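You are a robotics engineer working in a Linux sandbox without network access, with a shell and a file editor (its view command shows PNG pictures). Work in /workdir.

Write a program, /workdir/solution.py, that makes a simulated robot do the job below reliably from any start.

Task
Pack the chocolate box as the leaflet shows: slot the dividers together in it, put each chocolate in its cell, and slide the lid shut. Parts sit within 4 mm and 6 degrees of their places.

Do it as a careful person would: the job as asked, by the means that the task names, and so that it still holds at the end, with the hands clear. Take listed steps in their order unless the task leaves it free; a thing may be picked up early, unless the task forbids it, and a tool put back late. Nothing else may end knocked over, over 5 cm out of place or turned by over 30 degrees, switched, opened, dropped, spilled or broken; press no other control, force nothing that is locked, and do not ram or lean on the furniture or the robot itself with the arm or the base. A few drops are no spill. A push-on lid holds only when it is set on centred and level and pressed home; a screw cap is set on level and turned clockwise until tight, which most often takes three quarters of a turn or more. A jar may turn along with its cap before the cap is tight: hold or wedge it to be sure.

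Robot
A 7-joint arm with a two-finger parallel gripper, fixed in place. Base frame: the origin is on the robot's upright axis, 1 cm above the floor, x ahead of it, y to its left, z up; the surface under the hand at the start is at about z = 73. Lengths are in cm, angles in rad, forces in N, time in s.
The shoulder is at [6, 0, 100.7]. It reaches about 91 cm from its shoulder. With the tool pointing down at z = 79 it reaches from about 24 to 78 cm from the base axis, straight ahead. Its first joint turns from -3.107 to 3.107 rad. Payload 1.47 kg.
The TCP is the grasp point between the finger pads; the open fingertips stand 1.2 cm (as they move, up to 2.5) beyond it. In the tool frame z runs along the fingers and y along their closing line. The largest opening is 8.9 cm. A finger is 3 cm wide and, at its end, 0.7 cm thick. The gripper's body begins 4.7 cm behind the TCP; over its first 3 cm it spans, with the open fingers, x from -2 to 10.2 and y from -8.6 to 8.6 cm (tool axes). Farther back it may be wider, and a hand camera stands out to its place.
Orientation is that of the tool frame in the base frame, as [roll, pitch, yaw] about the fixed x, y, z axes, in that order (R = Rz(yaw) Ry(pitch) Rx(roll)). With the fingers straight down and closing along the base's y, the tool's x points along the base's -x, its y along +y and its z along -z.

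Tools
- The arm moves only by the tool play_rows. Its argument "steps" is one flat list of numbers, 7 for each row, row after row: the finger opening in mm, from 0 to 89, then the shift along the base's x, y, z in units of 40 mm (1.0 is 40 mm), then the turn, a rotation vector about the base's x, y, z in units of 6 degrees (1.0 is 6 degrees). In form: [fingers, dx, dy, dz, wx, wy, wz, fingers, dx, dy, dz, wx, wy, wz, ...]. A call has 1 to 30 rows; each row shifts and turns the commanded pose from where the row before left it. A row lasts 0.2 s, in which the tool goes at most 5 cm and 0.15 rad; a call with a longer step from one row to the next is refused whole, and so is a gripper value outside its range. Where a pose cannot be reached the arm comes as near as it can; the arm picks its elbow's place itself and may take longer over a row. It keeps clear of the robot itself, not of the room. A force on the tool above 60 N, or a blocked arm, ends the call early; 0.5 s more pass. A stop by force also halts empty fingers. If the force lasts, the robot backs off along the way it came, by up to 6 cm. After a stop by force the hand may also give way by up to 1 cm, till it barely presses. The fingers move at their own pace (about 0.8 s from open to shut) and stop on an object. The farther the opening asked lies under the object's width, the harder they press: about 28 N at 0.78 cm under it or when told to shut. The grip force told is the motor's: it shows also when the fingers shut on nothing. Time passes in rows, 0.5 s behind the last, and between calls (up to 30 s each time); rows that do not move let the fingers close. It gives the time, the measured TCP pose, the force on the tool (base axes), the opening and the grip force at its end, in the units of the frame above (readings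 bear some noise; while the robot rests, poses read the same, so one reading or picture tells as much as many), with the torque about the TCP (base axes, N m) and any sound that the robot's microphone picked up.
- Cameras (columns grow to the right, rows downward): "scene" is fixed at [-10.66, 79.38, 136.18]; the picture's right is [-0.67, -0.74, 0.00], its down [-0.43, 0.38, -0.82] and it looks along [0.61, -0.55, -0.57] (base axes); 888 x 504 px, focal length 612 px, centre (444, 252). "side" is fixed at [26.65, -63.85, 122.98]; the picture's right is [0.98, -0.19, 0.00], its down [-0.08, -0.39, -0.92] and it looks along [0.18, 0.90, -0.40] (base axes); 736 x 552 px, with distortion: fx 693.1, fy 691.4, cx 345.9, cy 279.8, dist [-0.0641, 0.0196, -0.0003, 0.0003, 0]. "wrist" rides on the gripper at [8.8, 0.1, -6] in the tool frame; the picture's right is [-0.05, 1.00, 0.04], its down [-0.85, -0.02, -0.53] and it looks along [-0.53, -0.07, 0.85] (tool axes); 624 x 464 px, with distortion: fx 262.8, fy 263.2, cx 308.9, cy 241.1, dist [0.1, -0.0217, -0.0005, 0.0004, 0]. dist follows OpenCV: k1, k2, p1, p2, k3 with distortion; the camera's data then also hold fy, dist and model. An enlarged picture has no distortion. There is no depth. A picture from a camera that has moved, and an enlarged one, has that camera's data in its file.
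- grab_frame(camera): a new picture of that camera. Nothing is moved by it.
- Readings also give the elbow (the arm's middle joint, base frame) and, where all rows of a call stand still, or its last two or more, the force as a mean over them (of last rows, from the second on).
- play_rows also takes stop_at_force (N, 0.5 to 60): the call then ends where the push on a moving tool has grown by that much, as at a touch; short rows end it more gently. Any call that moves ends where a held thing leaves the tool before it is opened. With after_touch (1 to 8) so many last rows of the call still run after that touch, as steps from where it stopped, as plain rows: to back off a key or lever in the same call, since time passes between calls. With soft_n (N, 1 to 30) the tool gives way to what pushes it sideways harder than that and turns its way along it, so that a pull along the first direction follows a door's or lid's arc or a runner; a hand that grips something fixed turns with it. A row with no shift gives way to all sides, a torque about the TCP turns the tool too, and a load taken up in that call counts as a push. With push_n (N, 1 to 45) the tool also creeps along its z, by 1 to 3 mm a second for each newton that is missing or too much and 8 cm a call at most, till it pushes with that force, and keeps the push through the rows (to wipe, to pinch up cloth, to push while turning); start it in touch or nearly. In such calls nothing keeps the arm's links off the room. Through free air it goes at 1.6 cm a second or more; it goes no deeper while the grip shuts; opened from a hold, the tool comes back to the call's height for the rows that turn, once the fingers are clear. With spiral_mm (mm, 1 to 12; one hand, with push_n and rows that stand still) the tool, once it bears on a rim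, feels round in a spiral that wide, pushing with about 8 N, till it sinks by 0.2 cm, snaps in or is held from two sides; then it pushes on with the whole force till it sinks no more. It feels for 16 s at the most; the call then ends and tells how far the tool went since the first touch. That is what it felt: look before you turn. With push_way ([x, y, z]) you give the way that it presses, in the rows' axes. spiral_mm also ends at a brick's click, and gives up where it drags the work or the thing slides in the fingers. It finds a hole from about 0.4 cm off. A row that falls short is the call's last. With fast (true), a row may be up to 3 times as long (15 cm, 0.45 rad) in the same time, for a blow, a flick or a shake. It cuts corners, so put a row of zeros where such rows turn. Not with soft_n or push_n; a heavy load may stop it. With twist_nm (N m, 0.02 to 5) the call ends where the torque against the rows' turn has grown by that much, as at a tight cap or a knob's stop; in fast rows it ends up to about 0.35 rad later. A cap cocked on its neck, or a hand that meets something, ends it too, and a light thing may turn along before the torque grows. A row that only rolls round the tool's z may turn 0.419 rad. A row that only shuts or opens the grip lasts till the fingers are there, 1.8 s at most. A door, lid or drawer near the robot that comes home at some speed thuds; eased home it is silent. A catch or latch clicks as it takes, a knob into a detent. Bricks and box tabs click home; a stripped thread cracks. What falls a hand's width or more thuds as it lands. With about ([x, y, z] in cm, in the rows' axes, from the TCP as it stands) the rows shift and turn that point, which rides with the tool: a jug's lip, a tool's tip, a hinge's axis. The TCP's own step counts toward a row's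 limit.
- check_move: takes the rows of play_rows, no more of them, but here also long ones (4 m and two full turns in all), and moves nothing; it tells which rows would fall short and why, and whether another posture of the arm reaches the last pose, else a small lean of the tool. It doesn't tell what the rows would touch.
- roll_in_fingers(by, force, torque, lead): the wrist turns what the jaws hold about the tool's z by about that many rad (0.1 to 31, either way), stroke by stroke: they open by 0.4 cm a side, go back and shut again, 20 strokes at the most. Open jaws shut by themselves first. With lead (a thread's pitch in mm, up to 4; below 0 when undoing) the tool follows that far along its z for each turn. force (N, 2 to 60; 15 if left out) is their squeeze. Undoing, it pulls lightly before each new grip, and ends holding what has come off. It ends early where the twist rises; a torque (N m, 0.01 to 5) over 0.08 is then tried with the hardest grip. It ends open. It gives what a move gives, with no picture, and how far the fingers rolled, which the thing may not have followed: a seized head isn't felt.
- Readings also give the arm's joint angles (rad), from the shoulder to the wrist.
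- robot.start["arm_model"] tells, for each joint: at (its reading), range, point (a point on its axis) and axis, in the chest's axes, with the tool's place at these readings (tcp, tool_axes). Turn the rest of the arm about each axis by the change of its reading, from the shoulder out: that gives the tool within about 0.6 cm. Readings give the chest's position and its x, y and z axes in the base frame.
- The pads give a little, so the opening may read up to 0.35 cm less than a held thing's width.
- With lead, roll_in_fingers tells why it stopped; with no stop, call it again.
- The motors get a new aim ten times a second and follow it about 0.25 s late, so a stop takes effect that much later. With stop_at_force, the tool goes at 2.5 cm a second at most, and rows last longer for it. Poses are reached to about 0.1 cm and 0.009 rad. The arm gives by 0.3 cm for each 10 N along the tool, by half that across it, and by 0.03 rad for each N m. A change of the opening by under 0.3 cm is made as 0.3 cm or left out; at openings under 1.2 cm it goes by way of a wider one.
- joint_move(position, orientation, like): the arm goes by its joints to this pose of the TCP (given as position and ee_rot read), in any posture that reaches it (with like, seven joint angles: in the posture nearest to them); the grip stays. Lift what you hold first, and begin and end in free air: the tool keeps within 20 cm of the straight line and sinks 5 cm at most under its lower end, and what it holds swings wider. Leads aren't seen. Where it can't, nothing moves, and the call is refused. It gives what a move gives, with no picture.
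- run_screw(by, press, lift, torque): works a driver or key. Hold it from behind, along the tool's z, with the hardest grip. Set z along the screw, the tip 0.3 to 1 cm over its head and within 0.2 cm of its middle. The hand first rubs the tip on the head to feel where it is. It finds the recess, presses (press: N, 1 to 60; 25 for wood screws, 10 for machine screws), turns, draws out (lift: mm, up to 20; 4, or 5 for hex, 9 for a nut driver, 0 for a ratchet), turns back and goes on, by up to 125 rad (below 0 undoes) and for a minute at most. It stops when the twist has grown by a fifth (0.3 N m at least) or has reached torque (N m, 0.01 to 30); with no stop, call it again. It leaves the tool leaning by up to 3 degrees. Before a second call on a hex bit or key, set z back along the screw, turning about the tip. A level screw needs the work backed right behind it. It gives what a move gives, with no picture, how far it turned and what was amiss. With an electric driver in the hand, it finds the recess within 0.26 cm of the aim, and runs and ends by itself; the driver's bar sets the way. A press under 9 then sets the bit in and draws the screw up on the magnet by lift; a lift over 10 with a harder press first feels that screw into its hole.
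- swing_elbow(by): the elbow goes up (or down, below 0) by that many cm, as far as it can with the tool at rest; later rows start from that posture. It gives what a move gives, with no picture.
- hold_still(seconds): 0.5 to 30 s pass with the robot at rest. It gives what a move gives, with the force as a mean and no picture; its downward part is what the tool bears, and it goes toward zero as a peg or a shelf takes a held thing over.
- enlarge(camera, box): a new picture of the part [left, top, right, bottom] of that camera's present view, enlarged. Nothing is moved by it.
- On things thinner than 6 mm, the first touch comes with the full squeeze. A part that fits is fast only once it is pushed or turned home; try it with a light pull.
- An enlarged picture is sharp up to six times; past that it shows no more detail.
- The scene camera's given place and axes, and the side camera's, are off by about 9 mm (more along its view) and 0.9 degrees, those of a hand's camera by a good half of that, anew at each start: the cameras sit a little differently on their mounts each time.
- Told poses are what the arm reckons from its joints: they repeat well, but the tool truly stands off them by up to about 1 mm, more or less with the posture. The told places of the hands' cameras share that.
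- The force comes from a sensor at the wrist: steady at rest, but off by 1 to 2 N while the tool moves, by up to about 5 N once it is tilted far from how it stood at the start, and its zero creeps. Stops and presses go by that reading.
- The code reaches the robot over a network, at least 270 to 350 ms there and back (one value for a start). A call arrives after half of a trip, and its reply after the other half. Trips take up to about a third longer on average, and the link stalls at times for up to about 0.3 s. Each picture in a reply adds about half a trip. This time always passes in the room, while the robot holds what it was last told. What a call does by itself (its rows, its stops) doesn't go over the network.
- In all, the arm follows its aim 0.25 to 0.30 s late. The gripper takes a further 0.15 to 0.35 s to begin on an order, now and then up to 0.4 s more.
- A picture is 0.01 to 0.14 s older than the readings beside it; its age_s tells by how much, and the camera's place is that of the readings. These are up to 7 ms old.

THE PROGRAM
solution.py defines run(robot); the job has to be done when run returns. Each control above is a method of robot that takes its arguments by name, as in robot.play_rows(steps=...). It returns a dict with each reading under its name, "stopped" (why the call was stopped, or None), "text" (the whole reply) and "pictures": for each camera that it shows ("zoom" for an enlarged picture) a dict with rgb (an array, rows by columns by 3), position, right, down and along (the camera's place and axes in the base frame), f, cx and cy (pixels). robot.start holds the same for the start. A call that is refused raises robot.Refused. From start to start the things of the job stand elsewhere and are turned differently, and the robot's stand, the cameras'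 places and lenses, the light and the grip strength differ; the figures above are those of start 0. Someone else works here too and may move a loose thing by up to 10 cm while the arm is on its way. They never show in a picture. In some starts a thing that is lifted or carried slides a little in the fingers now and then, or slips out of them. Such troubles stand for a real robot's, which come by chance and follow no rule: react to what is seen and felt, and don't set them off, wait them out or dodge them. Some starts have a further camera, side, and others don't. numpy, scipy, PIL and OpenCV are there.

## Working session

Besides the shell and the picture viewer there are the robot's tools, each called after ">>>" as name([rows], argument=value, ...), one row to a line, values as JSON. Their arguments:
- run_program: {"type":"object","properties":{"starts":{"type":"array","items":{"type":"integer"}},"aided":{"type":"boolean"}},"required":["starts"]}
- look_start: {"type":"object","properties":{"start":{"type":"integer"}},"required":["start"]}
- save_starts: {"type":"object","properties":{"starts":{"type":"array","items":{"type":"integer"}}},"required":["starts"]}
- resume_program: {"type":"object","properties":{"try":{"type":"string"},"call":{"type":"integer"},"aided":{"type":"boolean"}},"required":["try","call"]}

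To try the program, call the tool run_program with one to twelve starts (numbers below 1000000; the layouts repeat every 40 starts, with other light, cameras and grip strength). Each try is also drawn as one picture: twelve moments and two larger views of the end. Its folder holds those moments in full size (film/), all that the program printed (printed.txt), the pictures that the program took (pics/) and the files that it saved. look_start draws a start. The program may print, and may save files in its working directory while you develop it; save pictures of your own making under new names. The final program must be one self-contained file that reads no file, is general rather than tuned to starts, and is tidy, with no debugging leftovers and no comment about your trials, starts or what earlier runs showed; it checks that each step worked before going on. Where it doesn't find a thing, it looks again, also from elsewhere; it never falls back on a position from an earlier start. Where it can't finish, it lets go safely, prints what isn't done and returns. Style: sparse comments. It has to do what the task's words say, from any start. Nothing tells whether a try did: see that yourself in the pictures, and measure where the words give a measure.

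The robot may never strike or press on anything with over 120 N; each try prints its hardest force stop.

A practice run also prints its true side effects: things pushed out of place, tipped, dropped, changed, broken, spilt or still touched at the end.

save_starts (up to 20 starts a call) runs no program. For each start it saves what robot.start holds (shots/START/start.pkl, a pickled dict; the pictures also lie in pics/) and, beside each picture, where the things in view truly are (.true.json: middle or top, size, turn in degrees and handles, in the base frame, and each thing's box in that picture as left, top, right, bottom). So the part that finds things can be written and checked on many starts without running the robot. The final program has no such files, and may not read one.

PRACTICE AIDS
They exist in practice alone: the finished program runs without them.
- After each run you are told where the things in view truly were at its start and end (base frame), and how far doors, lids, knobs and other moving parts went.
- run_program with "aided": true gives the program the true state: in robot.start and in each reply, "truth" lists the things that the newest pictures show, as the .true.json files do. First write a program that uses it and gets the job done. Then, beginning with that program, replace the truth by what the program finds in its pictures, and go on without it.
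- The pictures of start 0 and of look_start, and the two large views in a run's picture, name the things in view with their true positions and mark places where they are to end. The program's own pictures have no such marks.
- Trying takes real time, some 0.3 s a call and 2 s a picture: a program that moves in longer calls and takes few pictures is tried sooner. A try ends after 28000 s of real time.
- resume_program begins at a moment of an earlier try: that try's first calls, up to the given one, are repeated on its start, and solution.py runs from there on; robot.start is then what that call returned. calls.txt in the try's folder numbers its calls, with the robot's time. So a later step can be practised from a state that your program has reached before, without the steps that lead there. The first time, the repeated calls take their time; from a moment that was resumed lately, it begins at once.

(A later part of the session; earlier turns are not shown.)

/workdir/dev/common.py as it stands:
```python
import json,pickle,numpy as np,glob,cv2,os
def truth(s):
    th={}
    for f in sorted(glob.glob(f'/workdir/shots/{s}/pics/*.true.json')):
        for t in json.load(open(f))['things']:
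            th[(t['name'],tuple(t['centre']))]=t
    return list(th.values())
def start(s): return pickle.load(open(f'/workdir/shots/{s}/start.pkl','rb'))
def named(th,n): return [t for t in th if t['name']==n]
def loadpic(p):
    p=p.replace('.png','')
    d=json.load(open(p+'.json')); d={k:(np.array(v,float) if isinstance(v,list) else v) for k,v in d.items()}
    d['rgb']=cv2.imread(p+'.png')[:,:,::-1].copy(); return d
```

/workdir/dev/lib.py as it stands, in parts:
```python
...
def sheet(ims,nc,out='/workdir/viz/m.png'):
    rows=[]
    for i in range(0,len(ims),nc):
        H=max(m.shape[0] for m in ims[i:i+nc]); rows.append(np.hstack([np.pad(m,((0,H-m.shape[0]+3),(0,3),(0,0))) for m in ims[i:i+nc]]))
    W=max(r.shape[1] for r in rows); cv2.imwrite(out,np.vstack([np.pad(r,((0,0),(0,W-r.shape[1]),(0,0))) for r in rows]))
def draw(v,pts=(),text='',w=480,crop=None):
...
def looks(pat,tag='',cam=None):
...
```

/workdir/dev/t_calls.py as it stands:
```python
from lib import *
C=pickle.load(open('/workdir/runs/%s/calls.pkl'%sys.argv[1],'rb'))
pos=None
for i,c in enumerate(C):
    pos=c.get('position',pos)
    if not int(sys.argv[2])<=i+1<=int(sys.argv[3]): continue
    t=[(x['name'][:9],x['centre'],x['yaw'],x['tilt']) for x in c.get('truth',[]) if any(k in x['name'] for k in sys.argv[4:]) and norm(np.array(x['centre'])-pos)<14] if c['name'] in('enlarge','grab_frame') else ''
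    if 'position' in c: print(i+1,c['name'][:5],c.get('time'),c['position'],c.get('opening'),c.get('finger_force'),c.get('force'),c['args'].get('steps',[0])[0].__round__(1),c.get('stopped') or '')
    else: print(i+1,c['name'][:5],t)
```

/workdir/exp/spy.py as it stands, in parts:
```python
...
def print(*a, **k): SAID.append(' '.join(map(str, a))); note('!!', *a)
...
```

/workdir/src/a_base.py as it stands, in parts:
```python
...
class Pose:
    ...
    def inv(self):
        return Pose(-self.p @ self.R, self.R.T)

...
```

```bash
cd /workdir; sed -n 1,370p src/k_steps.py
```

```text
# ---------------------------------------------------------------- the steps

class Step:
    """A piece of the job: `act` works at it and `done` looks whether it is finished."""

    name, tries = "", 6

    def __init__(self, bench):
        self.bench, self.arm, self.eyes, self.scale = bench, bench.arm, bench.eyes, bench.scale

    def run(self):
        for _ in range(self.tries):
            try:
                self.act()
            except Trouble as trouble:
                print(f"{self.name}: {trouble}.")
                note('at', self.arm.pose.p, self.arm.reply['time'], self.arm.reply['stopped'])
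                if isinstance(trouble, Slipped) and self.bench.source:
                    self.bench.let_go(self.bench.source[1])
                self.bench.put_back()
            if self.done():
                return
        raise Trouble("it did not work after several attempts")


def bare_table(view, plan, box, scale):
    """Each grid point's distance from anything but the table top and the box."""
    colour = np.log(cv2.GaussianBlur(plan.picture(view, view.colour, box.p[2]), (0, 0), 0.8) + 8)
    tint = np.dstack([colour[..., 0] - colour[..., 1], colour[..., 2] - colour[..., 1], colour[..., 1]])
    beyond = (abs(box.inv()(plan.ground)) - scale * BOX_HALF)[..., :2].max(2)
    usual = np.nanmedian(tint[(beyond > 2) & (beyond < 7)], 0)
    bare = (abs(tint - usual + (0, 0, 0.15)) < (0.06, 0.06, 0.4)).all(2)
    bare = ndimage.median_filter(bare, 3) | (beyond < 1.8)
    return ndimage.distance_transform_edt(np.pad(bare, 1))[1:-1, 1:-1] * plan.cell


class PlaceBox(Step):
    """Turns the box, only if need be, so that the lid can be slid in."""

    name, tries = "Making room for the lid", 3

    def awkward(self, box):
        def at(x, yaws):
            return min(self.arm.effort(box @ Pose(vec(x, 0, 8), pointing_down(yaw))) for yaw in yaws)

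        across = math.pi / 2, -math.pi / 2
        lid = min(at(10, [yaw]) + at(31, [yaw]) for yaw in across)
        return lid if math.isinf(lid) else lid + at(-7, across) + at(0, (0, math.pi))

    def done(self):
        return self.awkward(self.bench.box) < 4

    def act(self):
        bench, arm = self.bench, self.arm
        if self.done():
            return
        arm.asked = WIDE
        goal, grip, lift = self.choose(self.eyes.look_from(ring(bench.box.p, 40), 42))
        bench.look_at_box()
        note('moving box', goal.p - bench.box.p, wrap(goal.yaw - bench.box.yaw) / DEG, lift)
        bench.hover(bench.box @ grip, 1.9)
        if not bench.track_box(self.eyes.look()):
            raise Trouble("the box is no longer where it was")
        bench.take(bench.box @ grip, BOX_WALL * self.scale)
        try:
            arm.line(arm.pose.moved(lift * Z), 1.0)
            arm.line((goal @ grip).moved(lift * Z), 1.2)
            arm.feel(goal @ grip, 6, 0.3)
        finally:
            held = arm.pose @ grip.inv()
            bench.box = level(flat(held.p) + arm.table * Z, held.yaw)
            bench.let_go(1.9)
            bench.look_at_box()

    def choose(self, view):
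        """The nearest easy place for the box, the grip on its wall and how high to lift it."""
        box, scale = self.bench.box, self.scale
        plan = Plan(box.p, 30, 0.3)
        free = bare_table(view, plan, box, scale)
        foot = scale * BOX_HALF * lattice(np.linspace(-1, 1, 15), np.linspace(-1, 1, 9))
        walls = [pair for side in (1, -1) for pair in grips(scale * vec(0, side * 4.975, 3.55), BOX_WALL)]
        places = []
        for shift, degrees in itertools.product(lattice(range(-12, 13, 2), range(-12, 13, 2)), range(-140, 141, 10)):
            goal = level(box.p + shift, box.yaw + degrees * DEG)
            room = free[plan.index(goal(foot))].min()
            if room > 0.8:
                cost = 0.1 * norm(shift) + (norm(shift) > 4.5) + abs(degrees) / 60 + max(0, 1.8 - room)
                places.append((cost, goal))
        options = []
        for cost, goal in sorted(places, key=lambda place: place[0]):
            if options and cost > min(option[0] for option in options):
                break
            cost += self.awkward(goal)
            if math.isfinite(cost):
                way = [box.blend(goal, share) for share in np.linspace(0, 1, 11)]
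                clear = min(free[plan.index(pose(foot))].min() for pose in way) > 0.6
                options += [(cost + 2 * (not clear) + lean + self.arm.effort(*(pose @ grip for pose in way[::2])) / 3,
                             (goal, grip, 0.7 if clear else 4.8)) for lean, grip in walls if lean < 1.6]
        return cheapest(options, "there is no room to turn the box")


class Divider(Step):
    """Takes a divider off the block and pushes it down between the box's ribs."""

    def __init__(self, bench, stock, length, x):
        super().__init__(bench)
        self.stock, self.length = stock, length
        self.name = "The long divider" if length == LONG else f"Short divider {SLOTS.index(x) + 1}"
        self.seat = level(self.scale * vec(x, 0, BOX_FLOOR + DIVIDER_HIGH), 0 if length == LONG else math.pi / 2)
        self.in_slot = None

    def done(self):
        view = self.bench.look_at_box(self.slant())
        seat, fits = self.bench.box @ self.seat, []
        for height, pitch in itertools.product(np.arange(0, 2.9, 0.4), (0, -1.4, 1.4)):
            guess = seat.nudged(vec(0, 0, height, 0, pitch / self.length, 0))
            pose, score = fit(divider_top(self.length, ends=False), self.scale, guess, [view],
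                              (0, 0, 0.3, 0, 0.08, 0), (0.25, 0.2, 0.15, 0.1))
            fits.append((score * min(1.0, 1.5 * shine([view], pose, 0.8 * self.length)), pose))
        score, pose = max(fits, key=lambda pair: pair[0])
        self.in_slot = pose if score > 0.5 else None
        note(self.name, score, pose.p[2] - seat.p[2], pose.tilt, level=2)
        return score > 0.5 and pose.p[2] - seat.p[2] + abs(pose.x[2]) * self.length / 2 < 0.28

    def slant(self):
        """Looking across the divider shows how high it stands."""
        outward = self.bench.box.R.T @ toward(self.arm.bearing(self.bench.box.p))
        return 0.55 * self.seat.y * (1 if self.seat.y @ outward > 0 else -1)

    def act(self):
        if self.in_slot is None:
            self.insert(self.fetch())
        else:
            self.press()

    def seats(self, grip):
        seat = self.bench.box @ self.seat
        return [(self.arm.effort(pose @ grip, self.bench.above(pose @ grip, CARRY)), pose)
                for pose in (seat, seat.reversed())]

    def choose(self, standing):
        options = []
        for length, part in standing:
            if length != self.length:
                continue
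            others = [divider_top(size).at(pose, self.scale).points for size, pose in standing if pose is not part]
            obstacles = np.vstack(others + [self.bench.box_points()])
            spots = (2.3, -2.3, 0, 6.7, -6.7) if length == LONG else (2.2, -2.2, 0)
            for x, depth in itertools.product(spots, (1.1, 0.6)):
                for lean, grip in grips(vec(x * self.scale, 0, -depth), DIVIDER_THICK):
                    cost = (lean + min(cost for cost, _ in self.seats(grip)) + (depth < 1) + 0.4 * abs(abs(x) - 2.2)
                            + 0.7 * (x * grip.x[0] > 0))
                    for skew in (0, 4, -4, 8, -8, 12, -12):
                        pose = skewed(part @ grip, skew)
                        effort = self.arm.effort(pose, self.bench.above(pose, HOVER))
                        room = finger_room(pose, 1.3, obstacles)
                        if math.isfinite(effort) and room > 0.05:
                            options.append((cost + effort + abs(skew) / 2 + 8 * max(0, 0.35 - room), (part, grip, skew)))
                            break
        return cheapest(options, "no divider can be gripped")

    def fetch(self):
        bench = self.bench
        part, grip, skew = self.choose(self.stock.find(self.length))
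        note('grip', grip.p, grip.tilt / DEG, skew, level=2)
        bench.hover(skewed(part @ grip, skew), 1.3)
        view = self.eyes.look(around(part, (self.length / 2, 0), 1))
        part, score = fit(divider_top(self.length), self.scale, part, [view], (0.1, 0.2, 0, 0, 0, 0.03), (0.25, 0.2, 0.15, 0.1))
        score *= min(1.0, 1.5 * shine([view], part, self.length * self.scale))
        note('hover', score, level=2)
        if score < 0.45:
            raise Trouble("the divider is no longer where it was")
        bench.take(skewed(part @ grip, skew), DIVIDER_THICK * self.scale, slack=0.17 + abs(skew) / 40)
        grip = part.inv() @ skewed(self.arm.pose, -skew)
        self.arm.rise(CARRY, 1.0)
        return grip

    def insert(self, grip):
        bench, arm, scale = self.bench, self.arm, self.scale
        seat = bench.box.inv() @ cheapest(self.seats(grip), "the slot is out of reach")
        clear = (BOX_TOP - BOX_FLOOR) * scale + 0.5
        arm.travel(bench.above(bench.box @ seat @ grip, CARRY), 3.0)
        for aside, along in ((0, 0), (0, 0), (0.1, 0.1), (-0.1, -0.1), (0.15, -0.2), (-0.15, 0.2)):
            arm.line((bench.box @ seat @ grip).moved(clear * Z))
            view = self.eyes.look()
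            if not bench.track_box(view):
                bench.look_at_box()
                arm.travel(bench.above(bench.box @ seat @ grip, CARRY), 3.0)
                continue
            grip = self.in_hand(view, grip)
            goal = bench.box @ seat @ grip.moved(vec(along, aside, 0))
            arm.settle(goal.moved(clear * Z), 0.08)
            if not arm.feel(goal.moved((DIVIDER_HIGH * scale + 0.4) * Z)):
                arm.settle(goal.moved((DIVIDER_HIGH * scale + 0.4) * Z), 0.045, self.length / 2)
                arm.feel(goal.moved(-0.1 * Z), 6, 0.3)
            note('gap', arm.pose.p - goal.p, arm.reply['force'], level=2)
            if arm.pose.p[2] - goal.p[2] < 1.9:
                return bench.let_go(1.3)
            note('blocked', arm.pose.p - goal.p)
        raise Trouble("the divider does not go between the ribs")

    def in_hand(self, view, grip):
        """The grip as it is now, since the divider may have slid."""
        expected = self.arm.pose @ grip.inv()
        part, score = held_divider(view, self.bench.from_afar(), self.length, self.scale, expected, grip(2 * Z))
        note('in hand', score, expected.inv()(part.p), turn_of(expected.R.T @ part.R), level=2)
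        if self.arm.opening < 0.12:
            raise Slipped("the divider is no longer in the fingers")
        return part.inv() @ self.arm.pose if score > 0.5 else grip

    def press(self):
        """Presses a divider that stands high in its slot with the shut fingertips."""
        bench, arm, top = self.bench, self.arm, self.in_slot
        x = math.copysign(min(abs(top.x[2]) * 30, 0.25 * self.length), top.x[2])
        seat = bench.box @ self.seat
        poses = [(lean, seat @ grip) for lean, grip in grips(x * X, 0, np.arange(4) * math.pi / 2)]
        pose = cheapest([(3 * lean + arm.effort(pose), pose) for lean, pose in poses], "the slot is out of reach")
        arm.asked = 0
        arm.travel(bench.above(pose, CARRY))
        arm.feel(pose.moved(-0.4 * Z), 15, 0.3)


class DividerStock:
    """The dividers that are not yet in the box."""

    def __init__(self, bench):
        self.bench, self.spot, self.across = bench, None, None

    def spots(self):
        bench = self.bench
        if self.spot is not None:
            yield self.spot
        for views in bench.surveys():
            known = [(bench.box.p, 13)] + [(spot, 13) for spot in (lid_spot(bench, views), sweets_spot(bench, views))
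                                           if spot is not None]
            yield from clutter(views, bench.box.p, bench.arm.table, known)[:2]

    def find(self, length):
        bench = self.bench
        bench.arm.asked = WIDE
        for spot in self.spots():
            if bench.arm.radius(spot) > 92:
                continue
            across = toward(bench.arm.bearing(spot) + 0.9) if self.across is None else self.across
            views = bench.eyes.look_twice(spot, 14, across=across)
            if self.across is None:
                views.append(bench.eyes.look_from(ring(spot, 14), 27, 0.3 * np.cross(across, Z)))
            found = dividers_in(views, spot, 16, bench.arm.table, bench.scale, [length, SHORT, SHORT, SHORT])
            found = [(size, pose) for size, pose in found if (abs(bench.box.inv()(pose.p)) > BOX_HALF)[:2].any()]
            note('dividers', len(found), level=2)
            if any(size == length for size, _ in found):
                self.spot, self.across = np.mean([pose.p for _, pose in found], 0), found[0][1].y
                return found
        raise Trouble("no such divider is to be seen")


def sweets_spot(bench, views, kind=None):
    """The middle of the chocolates that the overview shows outside the box."""
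    height = bench.arm.table + PLATTER * bench.scale
    found = [pair for view in views
             for pair in chocolates_in([view], view.on_level([view.centre * (1, 0.8)], height)[0], 34, bench.scale)]
    spots = np.array([pose.p for sort, pose in found if sort in ((kind,) if kind else ("red", "gold"))
                      and (abs(bench.box.inv()(pose.p)) > BOX_HALF + 1)[:2].any()]).reshape(-1, 3)
    if not len(spots):
        return None
    near = np.linalg.norm(spots[:, None] - spots, axis=2) < 18
    return spots[near[near.sum(1).argmax()]].mean(0)


def lid_spot(bench, views):
    height = bench.arm.table + 1.4
    lid, score = strongest(lid_in([view], view.on_level([view.centre * (1, 0.8)], height)[0], 34, bench.scale)
                           for view in views)
    return lid.p if score > 0.65 else None


class Platter:
    """The chocolates that are not yet in the box."""

    def __init__(self, bench):
        self.bench, self.spot = bench, None

    def spots(self, kind):
        if self.spot is not None:
            yield self.spot
        for views in self.bench.surveys():
            spot = sweets_spot(self.bench, views, None if self.spot is None else kind)
            if spot is not None:
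                yield spot

    def find(self, kind):
        bench = self.bench
        bench.arm.asked = WIDE
        for spot in self.spots(kind):
            spot = flat(spot) + (bench.arm.table + PLATTER * bench.scale) * Z
            views = bench.eyes.look_twice(spot, 17, 29)
            found = [(sort, pose) for sort, pose in chocolates_in(views, spot, 18, bench.scale, 0.8)
                     if (abs(bench.box.inv()(pose.p)) > BOX_HALF + 1)[:2].any()]
            note('sweets', len(found), level=2)
            if any(sort == kind for sort, _ in found):
                self.spot = np.mean([pose.p for _, pose in found], 0)
                return found
        raise Trouble(f"no {kind} chocolate is to be seen")


class Chocolate(Step):
    """Takes a chocolate gently and lets it into its cell from just above the dividers."""

    def __init__(self, bench, platter, index):
        super().__init__(bench)
        self.platter, self.kind, self.cell = platter, bench.kinds[index], self.scale * CELLS[index]
        self.name = f"Chocolate {index + 1} ({self.kind})"
        self.width = 2.8 * self.scale
        self.tip = (1.17 if self.kind == "dark" else 1.27) * self.scale * Z
        self.in_cell, self.nudges = None, 0

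    def done(self):
        view = self.bench.look_at_box(flat(self.cell) / 20)
        cell = self.bench.box(self.cell)
        pose, score = fit_chocolate([view], self.kind, self.scale, Pose(cell))
        there = score > 0.6 and kind_at([view], pose, self.scale) == self.kind
        self.in_cell = pose if there else None
        note(self.name, score, there, (pose.p - cell) @ self.bench.box.R, level=2 if there and norm(pose.p - cell) < 0.25 else 1)
        return there and norm(pose.p - cell) < (0.3 if self.nudges < 2 else 0.4)

    def act(self):
        if self.in_cell is None:
            self.insert(self.fetch())
        else:
            self.nudge()

    def nudge(self):
        """Draws the chocolate to the middle of its cell under the lightly resting fingertips."""
        bench, arm = self.bench, self.arm
        self.nudges += 1
        shift = flat(bench.box(self.cell) - self.in_cell.p)
        top = self.in_cell.p + shift / 2 + self.scale * TOPS[self.kind] * Z
        pose = cheapest([(5 * lean + arm.effort(pose, bench.above(pose, CARRY)), pose) for lean, pose
                         in grips(top, 0, bench.box.yaw + np.arange(4) * math.pi / 2)], "the cell is out of reach")
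        bench.hover(pose, 0)
        arm.line(pose.moved(0.7 * Z), 0.6)
        free = arm.weigh()
        for _ in range(8):
            arm.play([arm.pose.moved(-0.14 * Z)])
            push = arm.weigh() - free
            if push > 0.8:
                break
        at = arm.pose
        arm.line(arm.pose.moved(shift), 0.15)
        note('nudge', self.kind, at.p[2] - pose.p[2], push, arm.weigh() - free, shift, arm.pose.p - at.p)

    def drops(self, grip):
        """Tool poses that hold the chocolate over its cell, with the fingers closing along the box."""
        rim = BOX_TOP if self.cell[0] < -5 else GROOVE if self.cell[0] > 5 else BOX_FLOOR + DIVIDER_HIGH
        foot = flat(self.cell) + (rim * self.scale + 0.12 + 1.2 * math.sin(grip.tilt)) * Z - self.tip
        poses = [self.bench.box @ level(foot, yaw - heading(grip.y)) @ grip for yaw in (0, math.pi)]
        return [(self.arm.effort(pose, self.bench.above(pose, CARRY)), pose) for pose in poses]

    def choose(self, sweets):
        options = []
        for kind, part in sweets:
            if kind != self.kind:
                continue
            others = [ring(pose(self.scale * height * Z), self.scale * radius) for sort, pose in sweets
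                      if pose is not part for radius, height in CUP + PROFILES[sort]]
            obstacles = np.vstack(others + [self.bench.box_points()])
            for lean, grip in grips(self.tip, self.width, np.arange(24) * 15 * DEG):
                pose = part @ grip
                room = finger_room(pose, self.width + 0.8, obstacles)
                if room > 0.05:
```

```bash
cd /workdir; sed -n 370,600p src/k_steps.py; cat exp/spy.py exp/offc.py build.sh
```

```text
                if room > 0.05:
                    cost = 1.5 * lean + self.arm.effort(pose, self.bench.above(pose, HOVER)) + 4 * max(0, 0.7 - room)
                    options.append((cost + 0.1 * abs(self.arm.posture(pose)[2]), (part, grip)))
        return cheapest(options, "no such chocolate can be gripped")

    def fetch(self):
        bench = self.bench
        part, grip = self.choose(self.platter.find(self.kind))
        bench.hover(part @ grip, self.width + 0.8)
        view = self.eyes.look(ring(part(Z), 4))
        seen, score = fit_chocolate([view], self.kind, self.scale, part)
        note('hover', score, seen.p - part.p, grip.tilt / DEG, level=2)
        if score < 0.65:
            raise Trouble("the chocolate is no longer where it was")
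        bench.take(seen @ grip, self.width, self.width - 0.4)
        grip = seen.inv() @ self.arm.pose
        self.arm.rise(CARRY, 1.0)
        return grip.moved(-grip.y * (grip.p @ grip.y))

    def insert(self, grip):
        bench, arm = self.bench, self.arm
        for _ in range(3):
            arm.travel(bench.above(cheapest(self.drops(grip), "the cell is out of reach"), CARRY), 3.0)
            view = self.eyes.look()
            if bench.track_box(view):
                held, score = fit_chocolate([view], self.kind, self.scale, arm.pose @ grip.inv())
                note('held', score, (held.p - (arm.pose @ grip.inv()).p) @ arm.pose.R)
                goal = min((pose for _, pose in self.drops(grip)), key=lambda pose: pose.gap(arm.pose)[1])
                ready = bench.above(goal, max(BOX_TOP + 3.0, goal.p[2] - arm.table))
                arm.line(ready, 1.0)
                arm.settle(ready, 0.05, 3)
                arm.feel(goal, 4.5, 0.3)
                note('drop', arm.pose.p - goal.p, arm.reply['stopped'], arm.reply['finger_force'], level=2)
                return bench.let_go(self.width + 1.2)
            bench.look_at_box()
        raise Trouble("the box does not stay in view")


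class Lid(Step):
    """Takes the lid by its handle, feeds it into the grooves and pushes it shut."""

    name, tries = "The lid", 8

    def __init__(self, bench):
        super().__init__(bench)
        self.shut = Pose(self.scale * vec(BOX_WALL - BOX_HALF[0] + LID_HALF[0], 0, GROOVE + LID_THICK))
        self.mouth = (2 * BOX_HALF[0] - BOX_WALL) * self.scale
        self.tips = lattice((-9,), (-4.5, 4.5))
        self.spot, self.in_grooves = None, None

    def in_box(self, out, lift=0.0):
        """The lid's pose when it lacks this much of being shut."""
        return self.bench.box @ self.shut.moved(out * X + lift * Z)

    def done(self):
        view = self.bench.look_at_box(distance=30, beyond=12)
        ends, sides = LID_FRAME.part(LID_FRAME.inward[:, 0] != 0), LID_FRAME.part(LID_FRAME.inward[:, 1] * LID_FRAME.points[:, 1] > 0)
        fits = [fit_lid([view], self.scale, self.in_box(out), (0.4, 0.1, 0.05, 0, 0, 0.01), ends) for out in np.arange(0, 14, 0.5)]
        lid, score = strongest((lid, score * support([(view, sides.at(lid, self.scale))], 0.3, 0.4)) for lid, score in fits)
        out = self.in_box(0).inv()(lid.p)[0]
        self.in_grooves = out if score > 0.45 else None
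        note('lid at', score, out)
        return score > 0.45 and out < 0.2

    def act(self):
        if self.in_grooves is not None:
            return self.push()
        PlaceBox(self.bench).run()
        lid = self.find()
        options = self.options(lid)
        if any(math.isfinite(cost) for cost, _ in options):
            self.feed(self.fetch(lid, *cheapest(options, "")))
        else:
            self.drag(lid)

    def find(self):
        bench = self.bench
        self.arm.asked = WIDE
        for spot in itertools.chain([self.spot], (lid_spot(bench, views) for views in bench.surveys())):
            if spot is not None:
                views = self.eyes.look_twice(spot, 13)
                lid, score = lid_in(views, flat(spot) + (self.arm.table + 1.2) * Z, 12, self.scale)
                note('lid', score, level=2)
                if score > 0.65:
                    self.spot = lid.p
                    return lid
        raise Trouble("the lid is not to be seen")

    def width(self, grip):
        return 2 * self.scale * HANDLE_HALF[abs(grip.y).argmax()]

    def grips(self):
        """Grips across the handle and, at a price, on its ends."""
        tip = self.scale * flat(HANDLE) + 0.3 * Z
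        for price, half, yaw in zip((0, 1.5), HANDLE_HALF, (math.pi / 2, 0)):
            for lean, grip in grips(tip, 2 * half * self.scale, (yaw, yaw + math.pi)):
                yield price + lean, grip.moved(1.15 * math.sin(grip.tilt) * Z)

    def options(self, lid):
        """Grips with their skews; only in the narrow grip does the lid turn to follow the pads."""
        options = []
        for (cost, grip), skew in itertools.product(self.grips(), range(-15, 16, 3)):
            cost += abs(skew) / 3.5 * self.width(grip)
            grip = grip.moved((self.width(grip) / 2 + 0.7) * abs(skew) * DEG * Z)
            if abs(grip.y[1]) > 0.5:
                grip, skew = skewed(grip, skew), 0
            pose = skewed(lid @ grip, skew)
            cost += self.arm.effort(pose, self.bench.above(pose, HOVER),
                                    self.in_box(self.mouth - 8) @ grip, self.in_box(self.mouth + 2.5) @ grip)
            options.append((cost if cost < 20 else math.inf, (grip, skew)))
        return options

    def drag(self, lid):
        """Draws the lid nearer under the shut fingertips."""
        bench, arm = self.bench, self.arm
        bearing = arm.bearing(lid.p)
        pose = cheapest([(lean + arm.effort(pose, bench.above(pose, HOVER)) + 0.2 * norm(spot - lid.p), pose)
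                         for spot in lid(lattice((-6, -4, -2, 0), (-2, 0, 2)))
                         for lean, pose in grips(spot, 0, [bearing])], "the lid is out of reach")
        bench.hover(pose, 0)
        arm.feel(pose.moved(-1.5 * Z), 3)
        arm.play(arm.steps(arm.pose, arm.pose.moved(-12 * toward(bearing)), 0.5), push_n=4, push_way=[0, 0, -1])
        note('dragged', arm.reply['force'], arm.reply['stopped'])
        self.spot = lid.p - 12 * toward(bearing)

    def fetch(self, lid, grip, skew):
        bench, arm = self.bench, self.arm
        note('lid grip', self.width(grip), grip.tilt / DEG, skew, lid.tilt / DEG)
        bench.hover(skewed(lid @ grip, skew), self.width(grip) + 1.3)
        lid, score = fit(LID_FRAME, self.scale, lid, [self.eyes.look()], (0.5, 0.5, 0.05, 0, 0, 0.04))
        note('hover', score, level=2)
        if score < 0.55:
            raise Trouble("the lid is no longer where it was")
        bench.take(skewed(lid @ grip, skew), self.width(grip), slack=0.45 + abs(skew) / 40)
        grip = lid.inv() @ skewed(arm.pose, -skew)
        arm.load = grip.inv()(around(Pose(), LID_HALF, 0))
        arm.rise(CARRY + 2, 1.0)
        return grip

    def locate(self, views, lid, slack, wide):
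        """The lid's pose in the views; a wide search tries it drooping and rolled, the mildest first."""
        pivot, fits = Pose(self.scale * flat(HANDLE)), [(lid, 0)]
        turns = lattice((0, -2, 2, -4, 4), np.arange(-9, 7.1, 0.75)) if wide else [0 * Z]
        for angles in sorted(turns, key=norm):
            if views and strongest(fits)[1] < 0.8:
                guess = lid @ pivot.nudged(np.r_[0 * Z, angles * DEG]) @ pivot.inv()
                pose, score = fit_lid(views, self.scale, guess, slack)
                fits.append((pose, score - 0.03 * (wrap(pose.yaw - guess.yaw) / slack[5]) ** 2))
        seen, score = strongest(fits)
        if views: note('lid in hand', len(views), len(fits), score, lid.inv()(seen(-9 * X)) + 9 * X, turn_of(lid.R.T @ seen.R), level=2)
        return (seen, True) if score > 0.6 else (lid, False)

    def in_hand(self, grip):
        """The grip as it is now: the wrist camera shows how the lid sits, the others where its tip hangs."""
        close = [self.eyes.look()] if grip.x[0] < 0.5 else []
        lid, known = self.locate(close, self.arm.pose @ grip.inv(), (0.1, 0.5, 0.3, 0.08, 0.03, 0.03), True)
        afar = self.bench.from_afar(beyond=10)
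        lid, seen = self.locate(afar, lid, (0.1, 0.1, 0.1, 0.008, 0.01 if known else 0.03, 0.007), not known)
        if (close or afar) and not (known or seen):
            raise Trouble("the lid does not sit right in the fingers")
        return lid.inv() @ self.arm.pose

    def feed(self, grip):
        bench, arm = self.bench, self.arm
        arm.travel(bench.above(self.in_box(self.mouth + 2.5) @ grip, CARRY + 2), 2.5)
        arm.line(self.in_box(self.mouth + 2.5, 0.5) @ grip, 1.0)
        for lift in (0.16, 0.3, 0.02, 0.45):
            ready = self.in_box(self.mouth + 0.5, lift)
            for _ in range(4):
                grip = self.in_hand(grip)
                if abs((arm.pose @ grip.inv())(self.tips) - ready(self.tips)).max() < 0.11:
                    break
                arm.settle(ready @ grip, 0.05, 18)
            depth = -0.5
            for stroke, sink in ((2, 0), (3.3, 0.08), (3.3, 0)):
                stopped = arm.feel(arm.pose.moved(-stroke * bench.box.x - sink * Z), 6, stroke / 7)
                gained = 0 if stopped else stroke - self.shoved()
                depth += gained
                if gained < 0.6 * stroke:
                    break
            if depth > 4:
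                self.spot = (arm.pose @ grip.inv()).p
                return bench.let_go(self.width(grip) + 1.3)
            note('!! lid blocked', lift, depth)
            arm.line(self.in_box(self.mouth + 2.5, lift) @ grip, 0.6)
            self.shoved()
        raise Trouble("the lid does not enter the grooves")

    def shoved(self):
        """How far the box has given way, as it does when the lid misses the grooves."""
        bench, views, before = self.bench, self.bench.from_afar(False, 10), self.bench.box
        if views:
            box, score = strongest(fit(BOX_RIM, self.scale, before.moved(-back * before.x), views, (0.5, 0.5, 0, 0, 0, 0.05))
                                   for back in np.arange(-3, 3.6, 0.35))
            note('shoved', score, before.inv()(box.p))
            bench.box = box if score > 0.6 else before
        return (before.p - bench.box.p) @ before.x

    def push(self):
        """Straddles the handle and eases the lid home with the rear finger."""
        bench, arm, out = self.bench, self.arm, self.in_grooves
        grip = cheapest([(3 * cost + arm.effort(self.in_box(0) @ grip, self.in_box(out) @ grip), grip.moved(0.3 * Z))
                         for cost, grip in self.grips() if abs(grip.y[0]) > 0.5], "the lid's handle is out of reach")
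        arm.asked = self.width(grip) + 1.6
        arm.travel(bench.above(self.in_box(out) @ grip, CARRY))
        if arm.feel(self.in_box(out) @ grip):
            raise Trouble("the fingers met something on the way down")
        arm.feel(self.in_box(-1.3) @ grip, 15, 0.35)
        note('pushed', arm.reply['force'], arm.reply['stopped'])
        arm.line(arm.pose.moved(0.6 * bench.box.x))


def run(robot):
    bench = Bench(robot)
    doing = "Looking over the table"
    try:
        bench.survey()
        bench.read_leaflet()
        bench.measure_box()
        stock, platter = DividerStock(bench), Platter(bench)
        steps = [PlaceBox(bench), Divider(bench, stock, LONG, 0.0)]
        steps += [Divider(bench, stock, SHORT, x) for x in SLOTS]
        steps += [Chocolate(bench, platter, index) for index in range(len(CELLS))]
        steps += [Lid(bench)]
        for step in steps:
            doing = step.name
            step.run()
        print("The box is packed and its lid is shut.")
    except (Trouble, robot.Refused) as trouble:
        print(f"Not done from this step on. {doing}: {trouble}.")
    bench.put_back()


import pickle, traceback, sys
real_run = run
LOOKS, BENCH = [], []
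class Spy:
    def __init__(s, robot): s.r = robot; s.start = robot.start; s.Refused = robot.Refused
    def __getattr__(s, name):
        def call(**k):
            r = getattr(s.r, name)(**k)
            CALLS.append(dict({a: b for a, b in r.items() if a != 'pictures'}, name=name, args=k))
            return r
        return call
def _init(self, robot, old=Bench.__init__):
    old(self, robot); BENCH.append(self)
Bench.__init__ = _init
def _look(self, points=None, name='wrist', old=Eyes.look):
    v = old(self, points, name); b = BENCH[0]; f = sys._getframe(1); tags = []; step = ''
    while f:
        tags.append(f.f_code.co_qualname)
        if isinstance(f.f_locals.get('self'), Step): step = f.f_locals['self'].name
        f = f.f_back
    pr = lambda p: p and (p.p, p.R)
    LOOKS.append(dict(call=len(CALLS), cam=name, tags=tags[:7], step=step, pose=pr(v.pose), hidden=cv2.imencode('.png', v.hidden)[1], box=pr(b.box), scale=b.scale,
                      tool=pr(b.arm.pose), table=b.arm.table, kinds=b.kinds, fix={k: pr(p) for k, p in self.correction.items()}, leaflet=b.arm.leaflet and (pr(b.arm.leaflet[0]), b.arm.leaflet[1])))
    return v
Eyes.look = _look
import builtins
SAID = []
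def print(*a, **k): SAID.append(' '.join(map(str, a))); note('!!', *a)
def run(robot):
    try: real_run(Spy(robot))
    except Exception: print(traceback.format_exc()[-900:])
    builtins.print(len(SAID) - 1, 'troubles;', SAID[-1])
    open('notes.txt', 'w').write('\n'.join(NOTES) + '\n'); pickle.dump(CALLS, open('calls.pkl', 'wb')); pickle.dump(LOOKS, open('looks.pkl', 'wb'))


def _drops(self, grip, old=Chocolate.drops):
    k = int(self.name.split()[1])
    return [(c, p.moved(self.bench.box.R @ (0.42 * toward(k * 2.2 + self.bench.box.yaw)))) for c, p in old(self, grip)]
Chocolate.drops = _drops
cd /workdir; cat src/[a-y]_*.py "$@" > solution.py; python -m py_compile solution.py && wc -l solution.py
```

```bash
cd /workdir; sed -n 1,80p runs/024_start9/notes.txt | cut -c1-160; ls runs/024_start9 runs/024_start9/film; cat dev/lib.py
```

```text
#18 calibration 0.98 19.31 [47.35 37.57 74.39] 104.37 [-0.018 0.32 -0.54]
#22 box 0.99 [-0.05 0.003 -0.020]
#22 moving box [0.05 -0.003 0.020] 19.97 0.70
#24 box 0.99 [0.09 0.02 0.007]
#26 took 0.79 0.74 22.00 [-0.018 -0.03 -0.020]
#33 box 1.00 [-0.06 0.002 0.019]
#39 dividers 4
#39 grip [-2.27 0.000 1.34] 0.000 0
#41 hover 1.00
#43 took 0.26 0.30 19.00 [-0.11 -0.02 0.03]
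#47 box 1.00 [-0.003 0.002 -0.008]
#48 aligned scene 0.91 [0.27 -0.26 -0.41]
#49 aligned side 0.59 [1.02 -0.59 1.96]
#49 in hand 1.00 [-0.04 0.019 -0.11] [0.000 0.004 0.001]
#56 gap [-0.010 0.006 0.03] [-0.10 -0.50 2.20]
#60 box 0.98 [-0.011 0.002 0.013]
#60 The long divider 1.00 -0.003 0.001
#64 dividers 3
#64 grip [-2.17 0.000 1.34] 0.000 0
#66 hover 1.00
#69 took 0.26 0.30 19.20 [-0.05 -0.03 0.02]
#73 box 0.99 [-0.005 -0.03 0.06]
#74 aligned scene 0.93 [0.11 0.20 0.10]
#75 aligned side 0.69 [0.98 -0.76 1.80]
#75 in hand 1.00 [-0.08 -0.03 0.06] [0.000 0.018 0.007]
#78 gap [0.010 0.07 0.10] [-0.10 0.000 2.40]
#82 box 1.00 [0.008 0.09 -0.04]
#82 Short divider 1 1.00 0.09 0.006
#86 dividers 2
#86 grip [-2.17 0.000 1.84] 0.000 0
#88 hover 0.92
#90 took 0.26 0.30 19.10 [-0.020 0.019 -0.02]
#94 box 0.99 [0.02 -0.04 0.010]
#95 aligned scene 0.93 [0.03 0.05 -0.06]
#96 aligned side 0.88 [-0.69 0.013 -1.12]
#96 in hand 0.71 [-0.04 0.03 -0.07] [-0.000 0.004 0.007]
#102 gap [0.11 0.05 0.36] [0.70 -0.10 0.50]
#106 box 1.00 [0.34 0.26 -0.03]
#106 Short divider 2 0.05 1.18 0.19
#110 dividers 1
#110 grip [-2.17 0.000 1.34] 0.000 0
#112 hover 1.00
#114 took 0.26 0.30 18.30 [-0.03 0.05 -0.06]
#118 box 1.00 [-0.000 -0.04 0.04]
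#119 aligned scene 0.93 [-0.02 0.05 0.03]
#120 aligned side 0.87 [-0.11 -0.03 -0.09]
#120 in hand 0.82 [0.09 0.08 -0.04] [-0.000 -0.002 0.004]
#122 gap [-0.001 0.06 4.27] [0.20 0.10 -0.50]
#122 blocked [-0.001 0.06 4.27]
#124 box 1.00 [0.22 0.06 -0.012]
#125 aligned scene 0.93 [-0.07 -0.03 0.006]
#126 aligned side 0.86 [0.03 0.06 0.06]
#126 in hand 0.77 [-0.017 0.007 -0.010] [0.000 -0.001 -0.000]
#128 gap [0.08 0.04 4.16] [0.000 0.20 -0.30]
#128 blocked [0.08 0.04 4.16]
#130 box 1.00 [0.34 0.04 -0.004]
#131 aligned scene 0.93 [0.03 -0.03 -0.05]
#132 aligned side 0.86 [-0.06 -0.04 -0.03]
#132 in hand 0.91 [-0.10 -0.005 0.011] [-0.000 -0.002 0.003]
#134 gap [0.06 0.04 3.65] [0.10 -0.20 -0.50]
#134 blocked [0.06 0.04 3.65]
#136 box 1.00 [0.19 0.06 0.03]
#137 aligned scene 0.93 [0.08 -0.04 -0.015]
#138 aligned side 0.86 [-0.009 0.009 0.05]
#138 in hand 0.95 [-0.09 0.015 0.25] [0.000 -0.08 -0.004]
#144 gap [0.002 0.04 2.79] [0.30 -0.40 0.40]
#144 blocked [0.002 0.04 2.79]
#146 box 1.00 [0.14 -0.35 -0.014]
#147 aligned scene 0.93 [-0.001 -0.03 0.001]
#148 aligned side 0.87 [-0.019 0.012 0.04]
#148 in hand 0.80 [0.12 -0.04 -0.04] [-0.000 0.002 -0.001]
#150 gap [0.013 -0.03 4.13] [0.000 -0.20 0.30]
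#150 blocked [0.013 -0.03 4.13]
#152 box 1.00 [0.06 0.05 0.008]
#153 aligned scene 0.93 [0.02 -0.006 -0.017]
#154 aligned side 0.86 [0.03 -0.04 -0.010]
#154 in hand 0.60 [0.03 0.02 0.04] [0.000 0.001 -0.001]
#156 gap [0.08 0.013 4.25] [0.000 0.000 -0.30]
#156 blocked [0.08 0.013 4.25]
#156 !! Short divider 2: the divider does not go between the ribs.
runs/024_start9:
calls.pkl
calls.txt
film
film.png
looks.pkl
notes.txt
pics
printed.txt
solution.py

runs/024_start9/film:
00_0s.png
01_24s.png
02_52s.png
03_74s.png
04_102s.png
05_130s.png
06_177s.png
07_222s.png
08_275s.png
09_340s.png
10_428s.png
11_505s.png
import sys,glob,time
for f in sorted(glob.glob('/workdir/src/[a-y]_*.py')): exec(compile(open(f).read(),f,'exec'))
from common import *
def sheet(ims,nc,out='/workdir/viz/m.png'):
    rows=[]
    for i in range(0,len(ims),nc):
        H=max(m.shape[0] for m in ims[i:i+nc]); rows.append(np.hstack([np.pad(m,((0,H-m.shape[0]+3),(0,3),(0,0))) for m in ims[i:i+nc]]))
    W=max(r.shape[1] for r in rows); cv2.imwrite(out,np.vstack([np.pad(r,((0,0),(0,W-r.shape[1]),(0,0))) for r in rows]))
def draw(v,pts=(),text='',w=480,crop=None):
    im=v.rgb[:,:,::-1].copy(); o=vec(0,0)
    if crop is not None:
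        u=v.project(np.array(crop)); a=np.clip(u.min(0),0,v.size-9).astype(int); b=np.clip(u.max(0),a+8,v.size).astype(int); im=im[a[1]:b[1],a[0]:b[0]]; o=a
    k=w/max(im.shape[1],im.shape[0]); im=cv2.resize(im,None,fx=k,fy=k,interpolation=cv2.INTER_AREA if k<1 else cv2.INTER_CUBIC)
    for i,P in enumerate(pts):
        for u in (v.project(np.array(P).reshape(-1,3))-o+.5)*k-.5:
            if abs(u).max()<5000: cv2.circle(im,tuple(int(round(c*8)) for c in u),9,[(255,0,0),(0,0,255),(255,0,255),(255,255,0),(0,255,0)][i%5],-1,cv2.LINE_AA,3)
    cv2.putText(im,str(text),(3,14),0,.5,(0,0,255),1,cv2.LINE_AA); return im
def ortho(v,pose,xr,yr,ppc,text=''):
    xs=np.arange(xr[0],xr[1],1/ppc); ys=np.arange(yr[1],yr[0],-1/ppc)
    im=np.nan_to_num(v.sample(v.rgb.astype(np.float32),pose(xs[None,:,None]*X+ys[:,None,None]*Y)))[:,:,::-1].astype(np.uint8).copy()
    cv2.putText(im,str(text),(3,14),0,.5,(0,0,255),1,cv2.LINE_AA); return im
def logs():
    for f in ['/workdir/runs/010_start1/log.pkl']+sorted(glob.glob('/workdir/runs/011_*/log.pkl'),key=lambda f:int(f.split('start')[1].split('/')[0])):
        s=int(f.split('start')[1].split('/')[0]); yield s,pickle.load(open(f,'rb'))
def views(log,tag,fix=Pose()): return [View(l['pic'],fix) for l in log if l['tag']==tag]
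np.set_printoptions(suppress=True,linewidth=170,precision=3,legacy='1.25')
def cal(s):
    c=pickle.load(open('/workdir/dev/cal.pkl','rb'))[s]; return Pose(c[0],c[1]),Pose(c[2],c[3]),c[4]
class L: pass
def looks(pat,tag='',cam=None):
    for d in sorted(sum([glob.glob('/workdir/runs/%s*/looks.pkl'%p if 'start' not in p else '/workdir/runs/%s/looks.pkl'%p) for p in pat.split(',')],[])):
        d=d[:-10]; C=pickle.load(open(d+'/calls.pkl','rb')); K=pickle.load(open(d+'/looks.pkl','rb'))
        P=sorted([p for p in glob.glob(d+'/pics/*.png')],key=lambda p:int(os.path.basename(p).split('_')[0]))[-len(K):]
        for k,p in zip(K,P):
            if all(any(t in x for x in k['tags']) for t in tag.split('+')) and cam in (None,k['cam']):
                l=L(); l.__dict__.update(k); l.run=d.split('/')[-1]; l.path=p
                l.view=View(loadpic(p)).placed(Pose(*k['pose'])); l.view.hidden=cv2.imdecode(k['hidden'],0)
                l.box=k['box'] and Pose(*k['box']); l.tool=Pose(*k['tool']); l.truth=C[k['call']-1].get('truth',[]); yield l
```

```bash
cd /workdir/dev; cat > /tmp/a.py <<'E'
from lib import *
ims=[]
for l in looks('024_start9'):
    if l.call in (82,84,86,88,94,95,96,106,118):
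        ims.append(draw(l.view,[],'%d %s'%(l.call,l.cam),w=520))
        for t in l.truth:
            if 'divider' in t['name'] and l.call in (88,94,106): print(l.call,t['name'],t.get('middle'),t.get('turn'), l.box.inv()(np.array(t['middle'])) if 'middle' in t else '')
sheet(ims,3)
E
PYTHONPATH=$PYTHONPATH:. python /tmp/a.py; python t_calls.py 024_start9 89 106
```

```text
88 long divider None None 
88 short divider None None 
88 short divider None None 
88 short divider None None 
88 divider block None None 
94 long divider None None 
94 short divider None None 
94 short divider None None 
94 short divider None None 
94 divider block None None 
106 long divider None None 
106 short divider None None 
106 short divider None None 
106 short divider None None 
106 divider block None None 
89 play_ 185.4 [30.39, 52.72, 79.68] 1.32 0.0 [0.2, 0.1, -0.1] 13.0 
90 play_ 187.1 [30.35, 52.74, 79.69] 0.26 19.1 [0.2, -0.1, 0.0] 0.0 
91 play_ 189.4 [30.37, 52.69, 84.91] 0.26 18.8 [0.2, -0.3, -0.1] 0.0 
92 play_ 192.5 [45.46, 36.37, 84.91] 0.26 18.8 [-0.1, 0.0, -0.1] 0.0 
93 play_ 193.8 [45.54, 36.34, 84.11] 0.26 19.0 [0.3, 0.1, -0.2] 0.0 
94 grab_ []
95 enlar []
96 enlar []
97 play_ 197.5 [45.59, 36.34, 84.23] 0.26 19.0 [0.2, 0.2, 0.0] 0.0 
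98 play_ 199.3 [45.65, 36.42, 83.0] 0.26 19.2 [0.1, 0.2, 3.2] 0.0 
99 play_ 200.8 [45.54, 36.35, 82.65] 0.26 19.3 [0.3, 0.0, 3.0] 0.0 
100 play_ 202.3 [45.44, 36.21, 82.44] 0.26 19.2 [-0.1, 0.0, -0.3] 0.0 
101 play_ 203.8 [45.61, 36.35, 82.76] 0.26 19.4 [0.3, 0.2, -0.3] 0.0 
102 play_ 207.2 [45.68, 36.37, 79.92] 0.26 18.7 [0.7, -0.1, 0.5] 0.0 stopped in row 11: the force on the tool changed by as much as was asked; the commanded pose now lies on the row's line, as far along as the tool got
103 play_ 208.8 [45.6, 36.37, 79.93] 1.29 0.0 [0.2, 0.2, -0.1] 13.0 
104 play_ 210.4 [45.6, 36.34, 84.9] 1.29 0.1 [0.2, 0.0, -0.3] 13.0 
105 play_ 213.2 [38.81, 37.84, 87.69] 1.29 0.0 [0.3, 0.2, -0.2] 13.0 
106 enlar []
```

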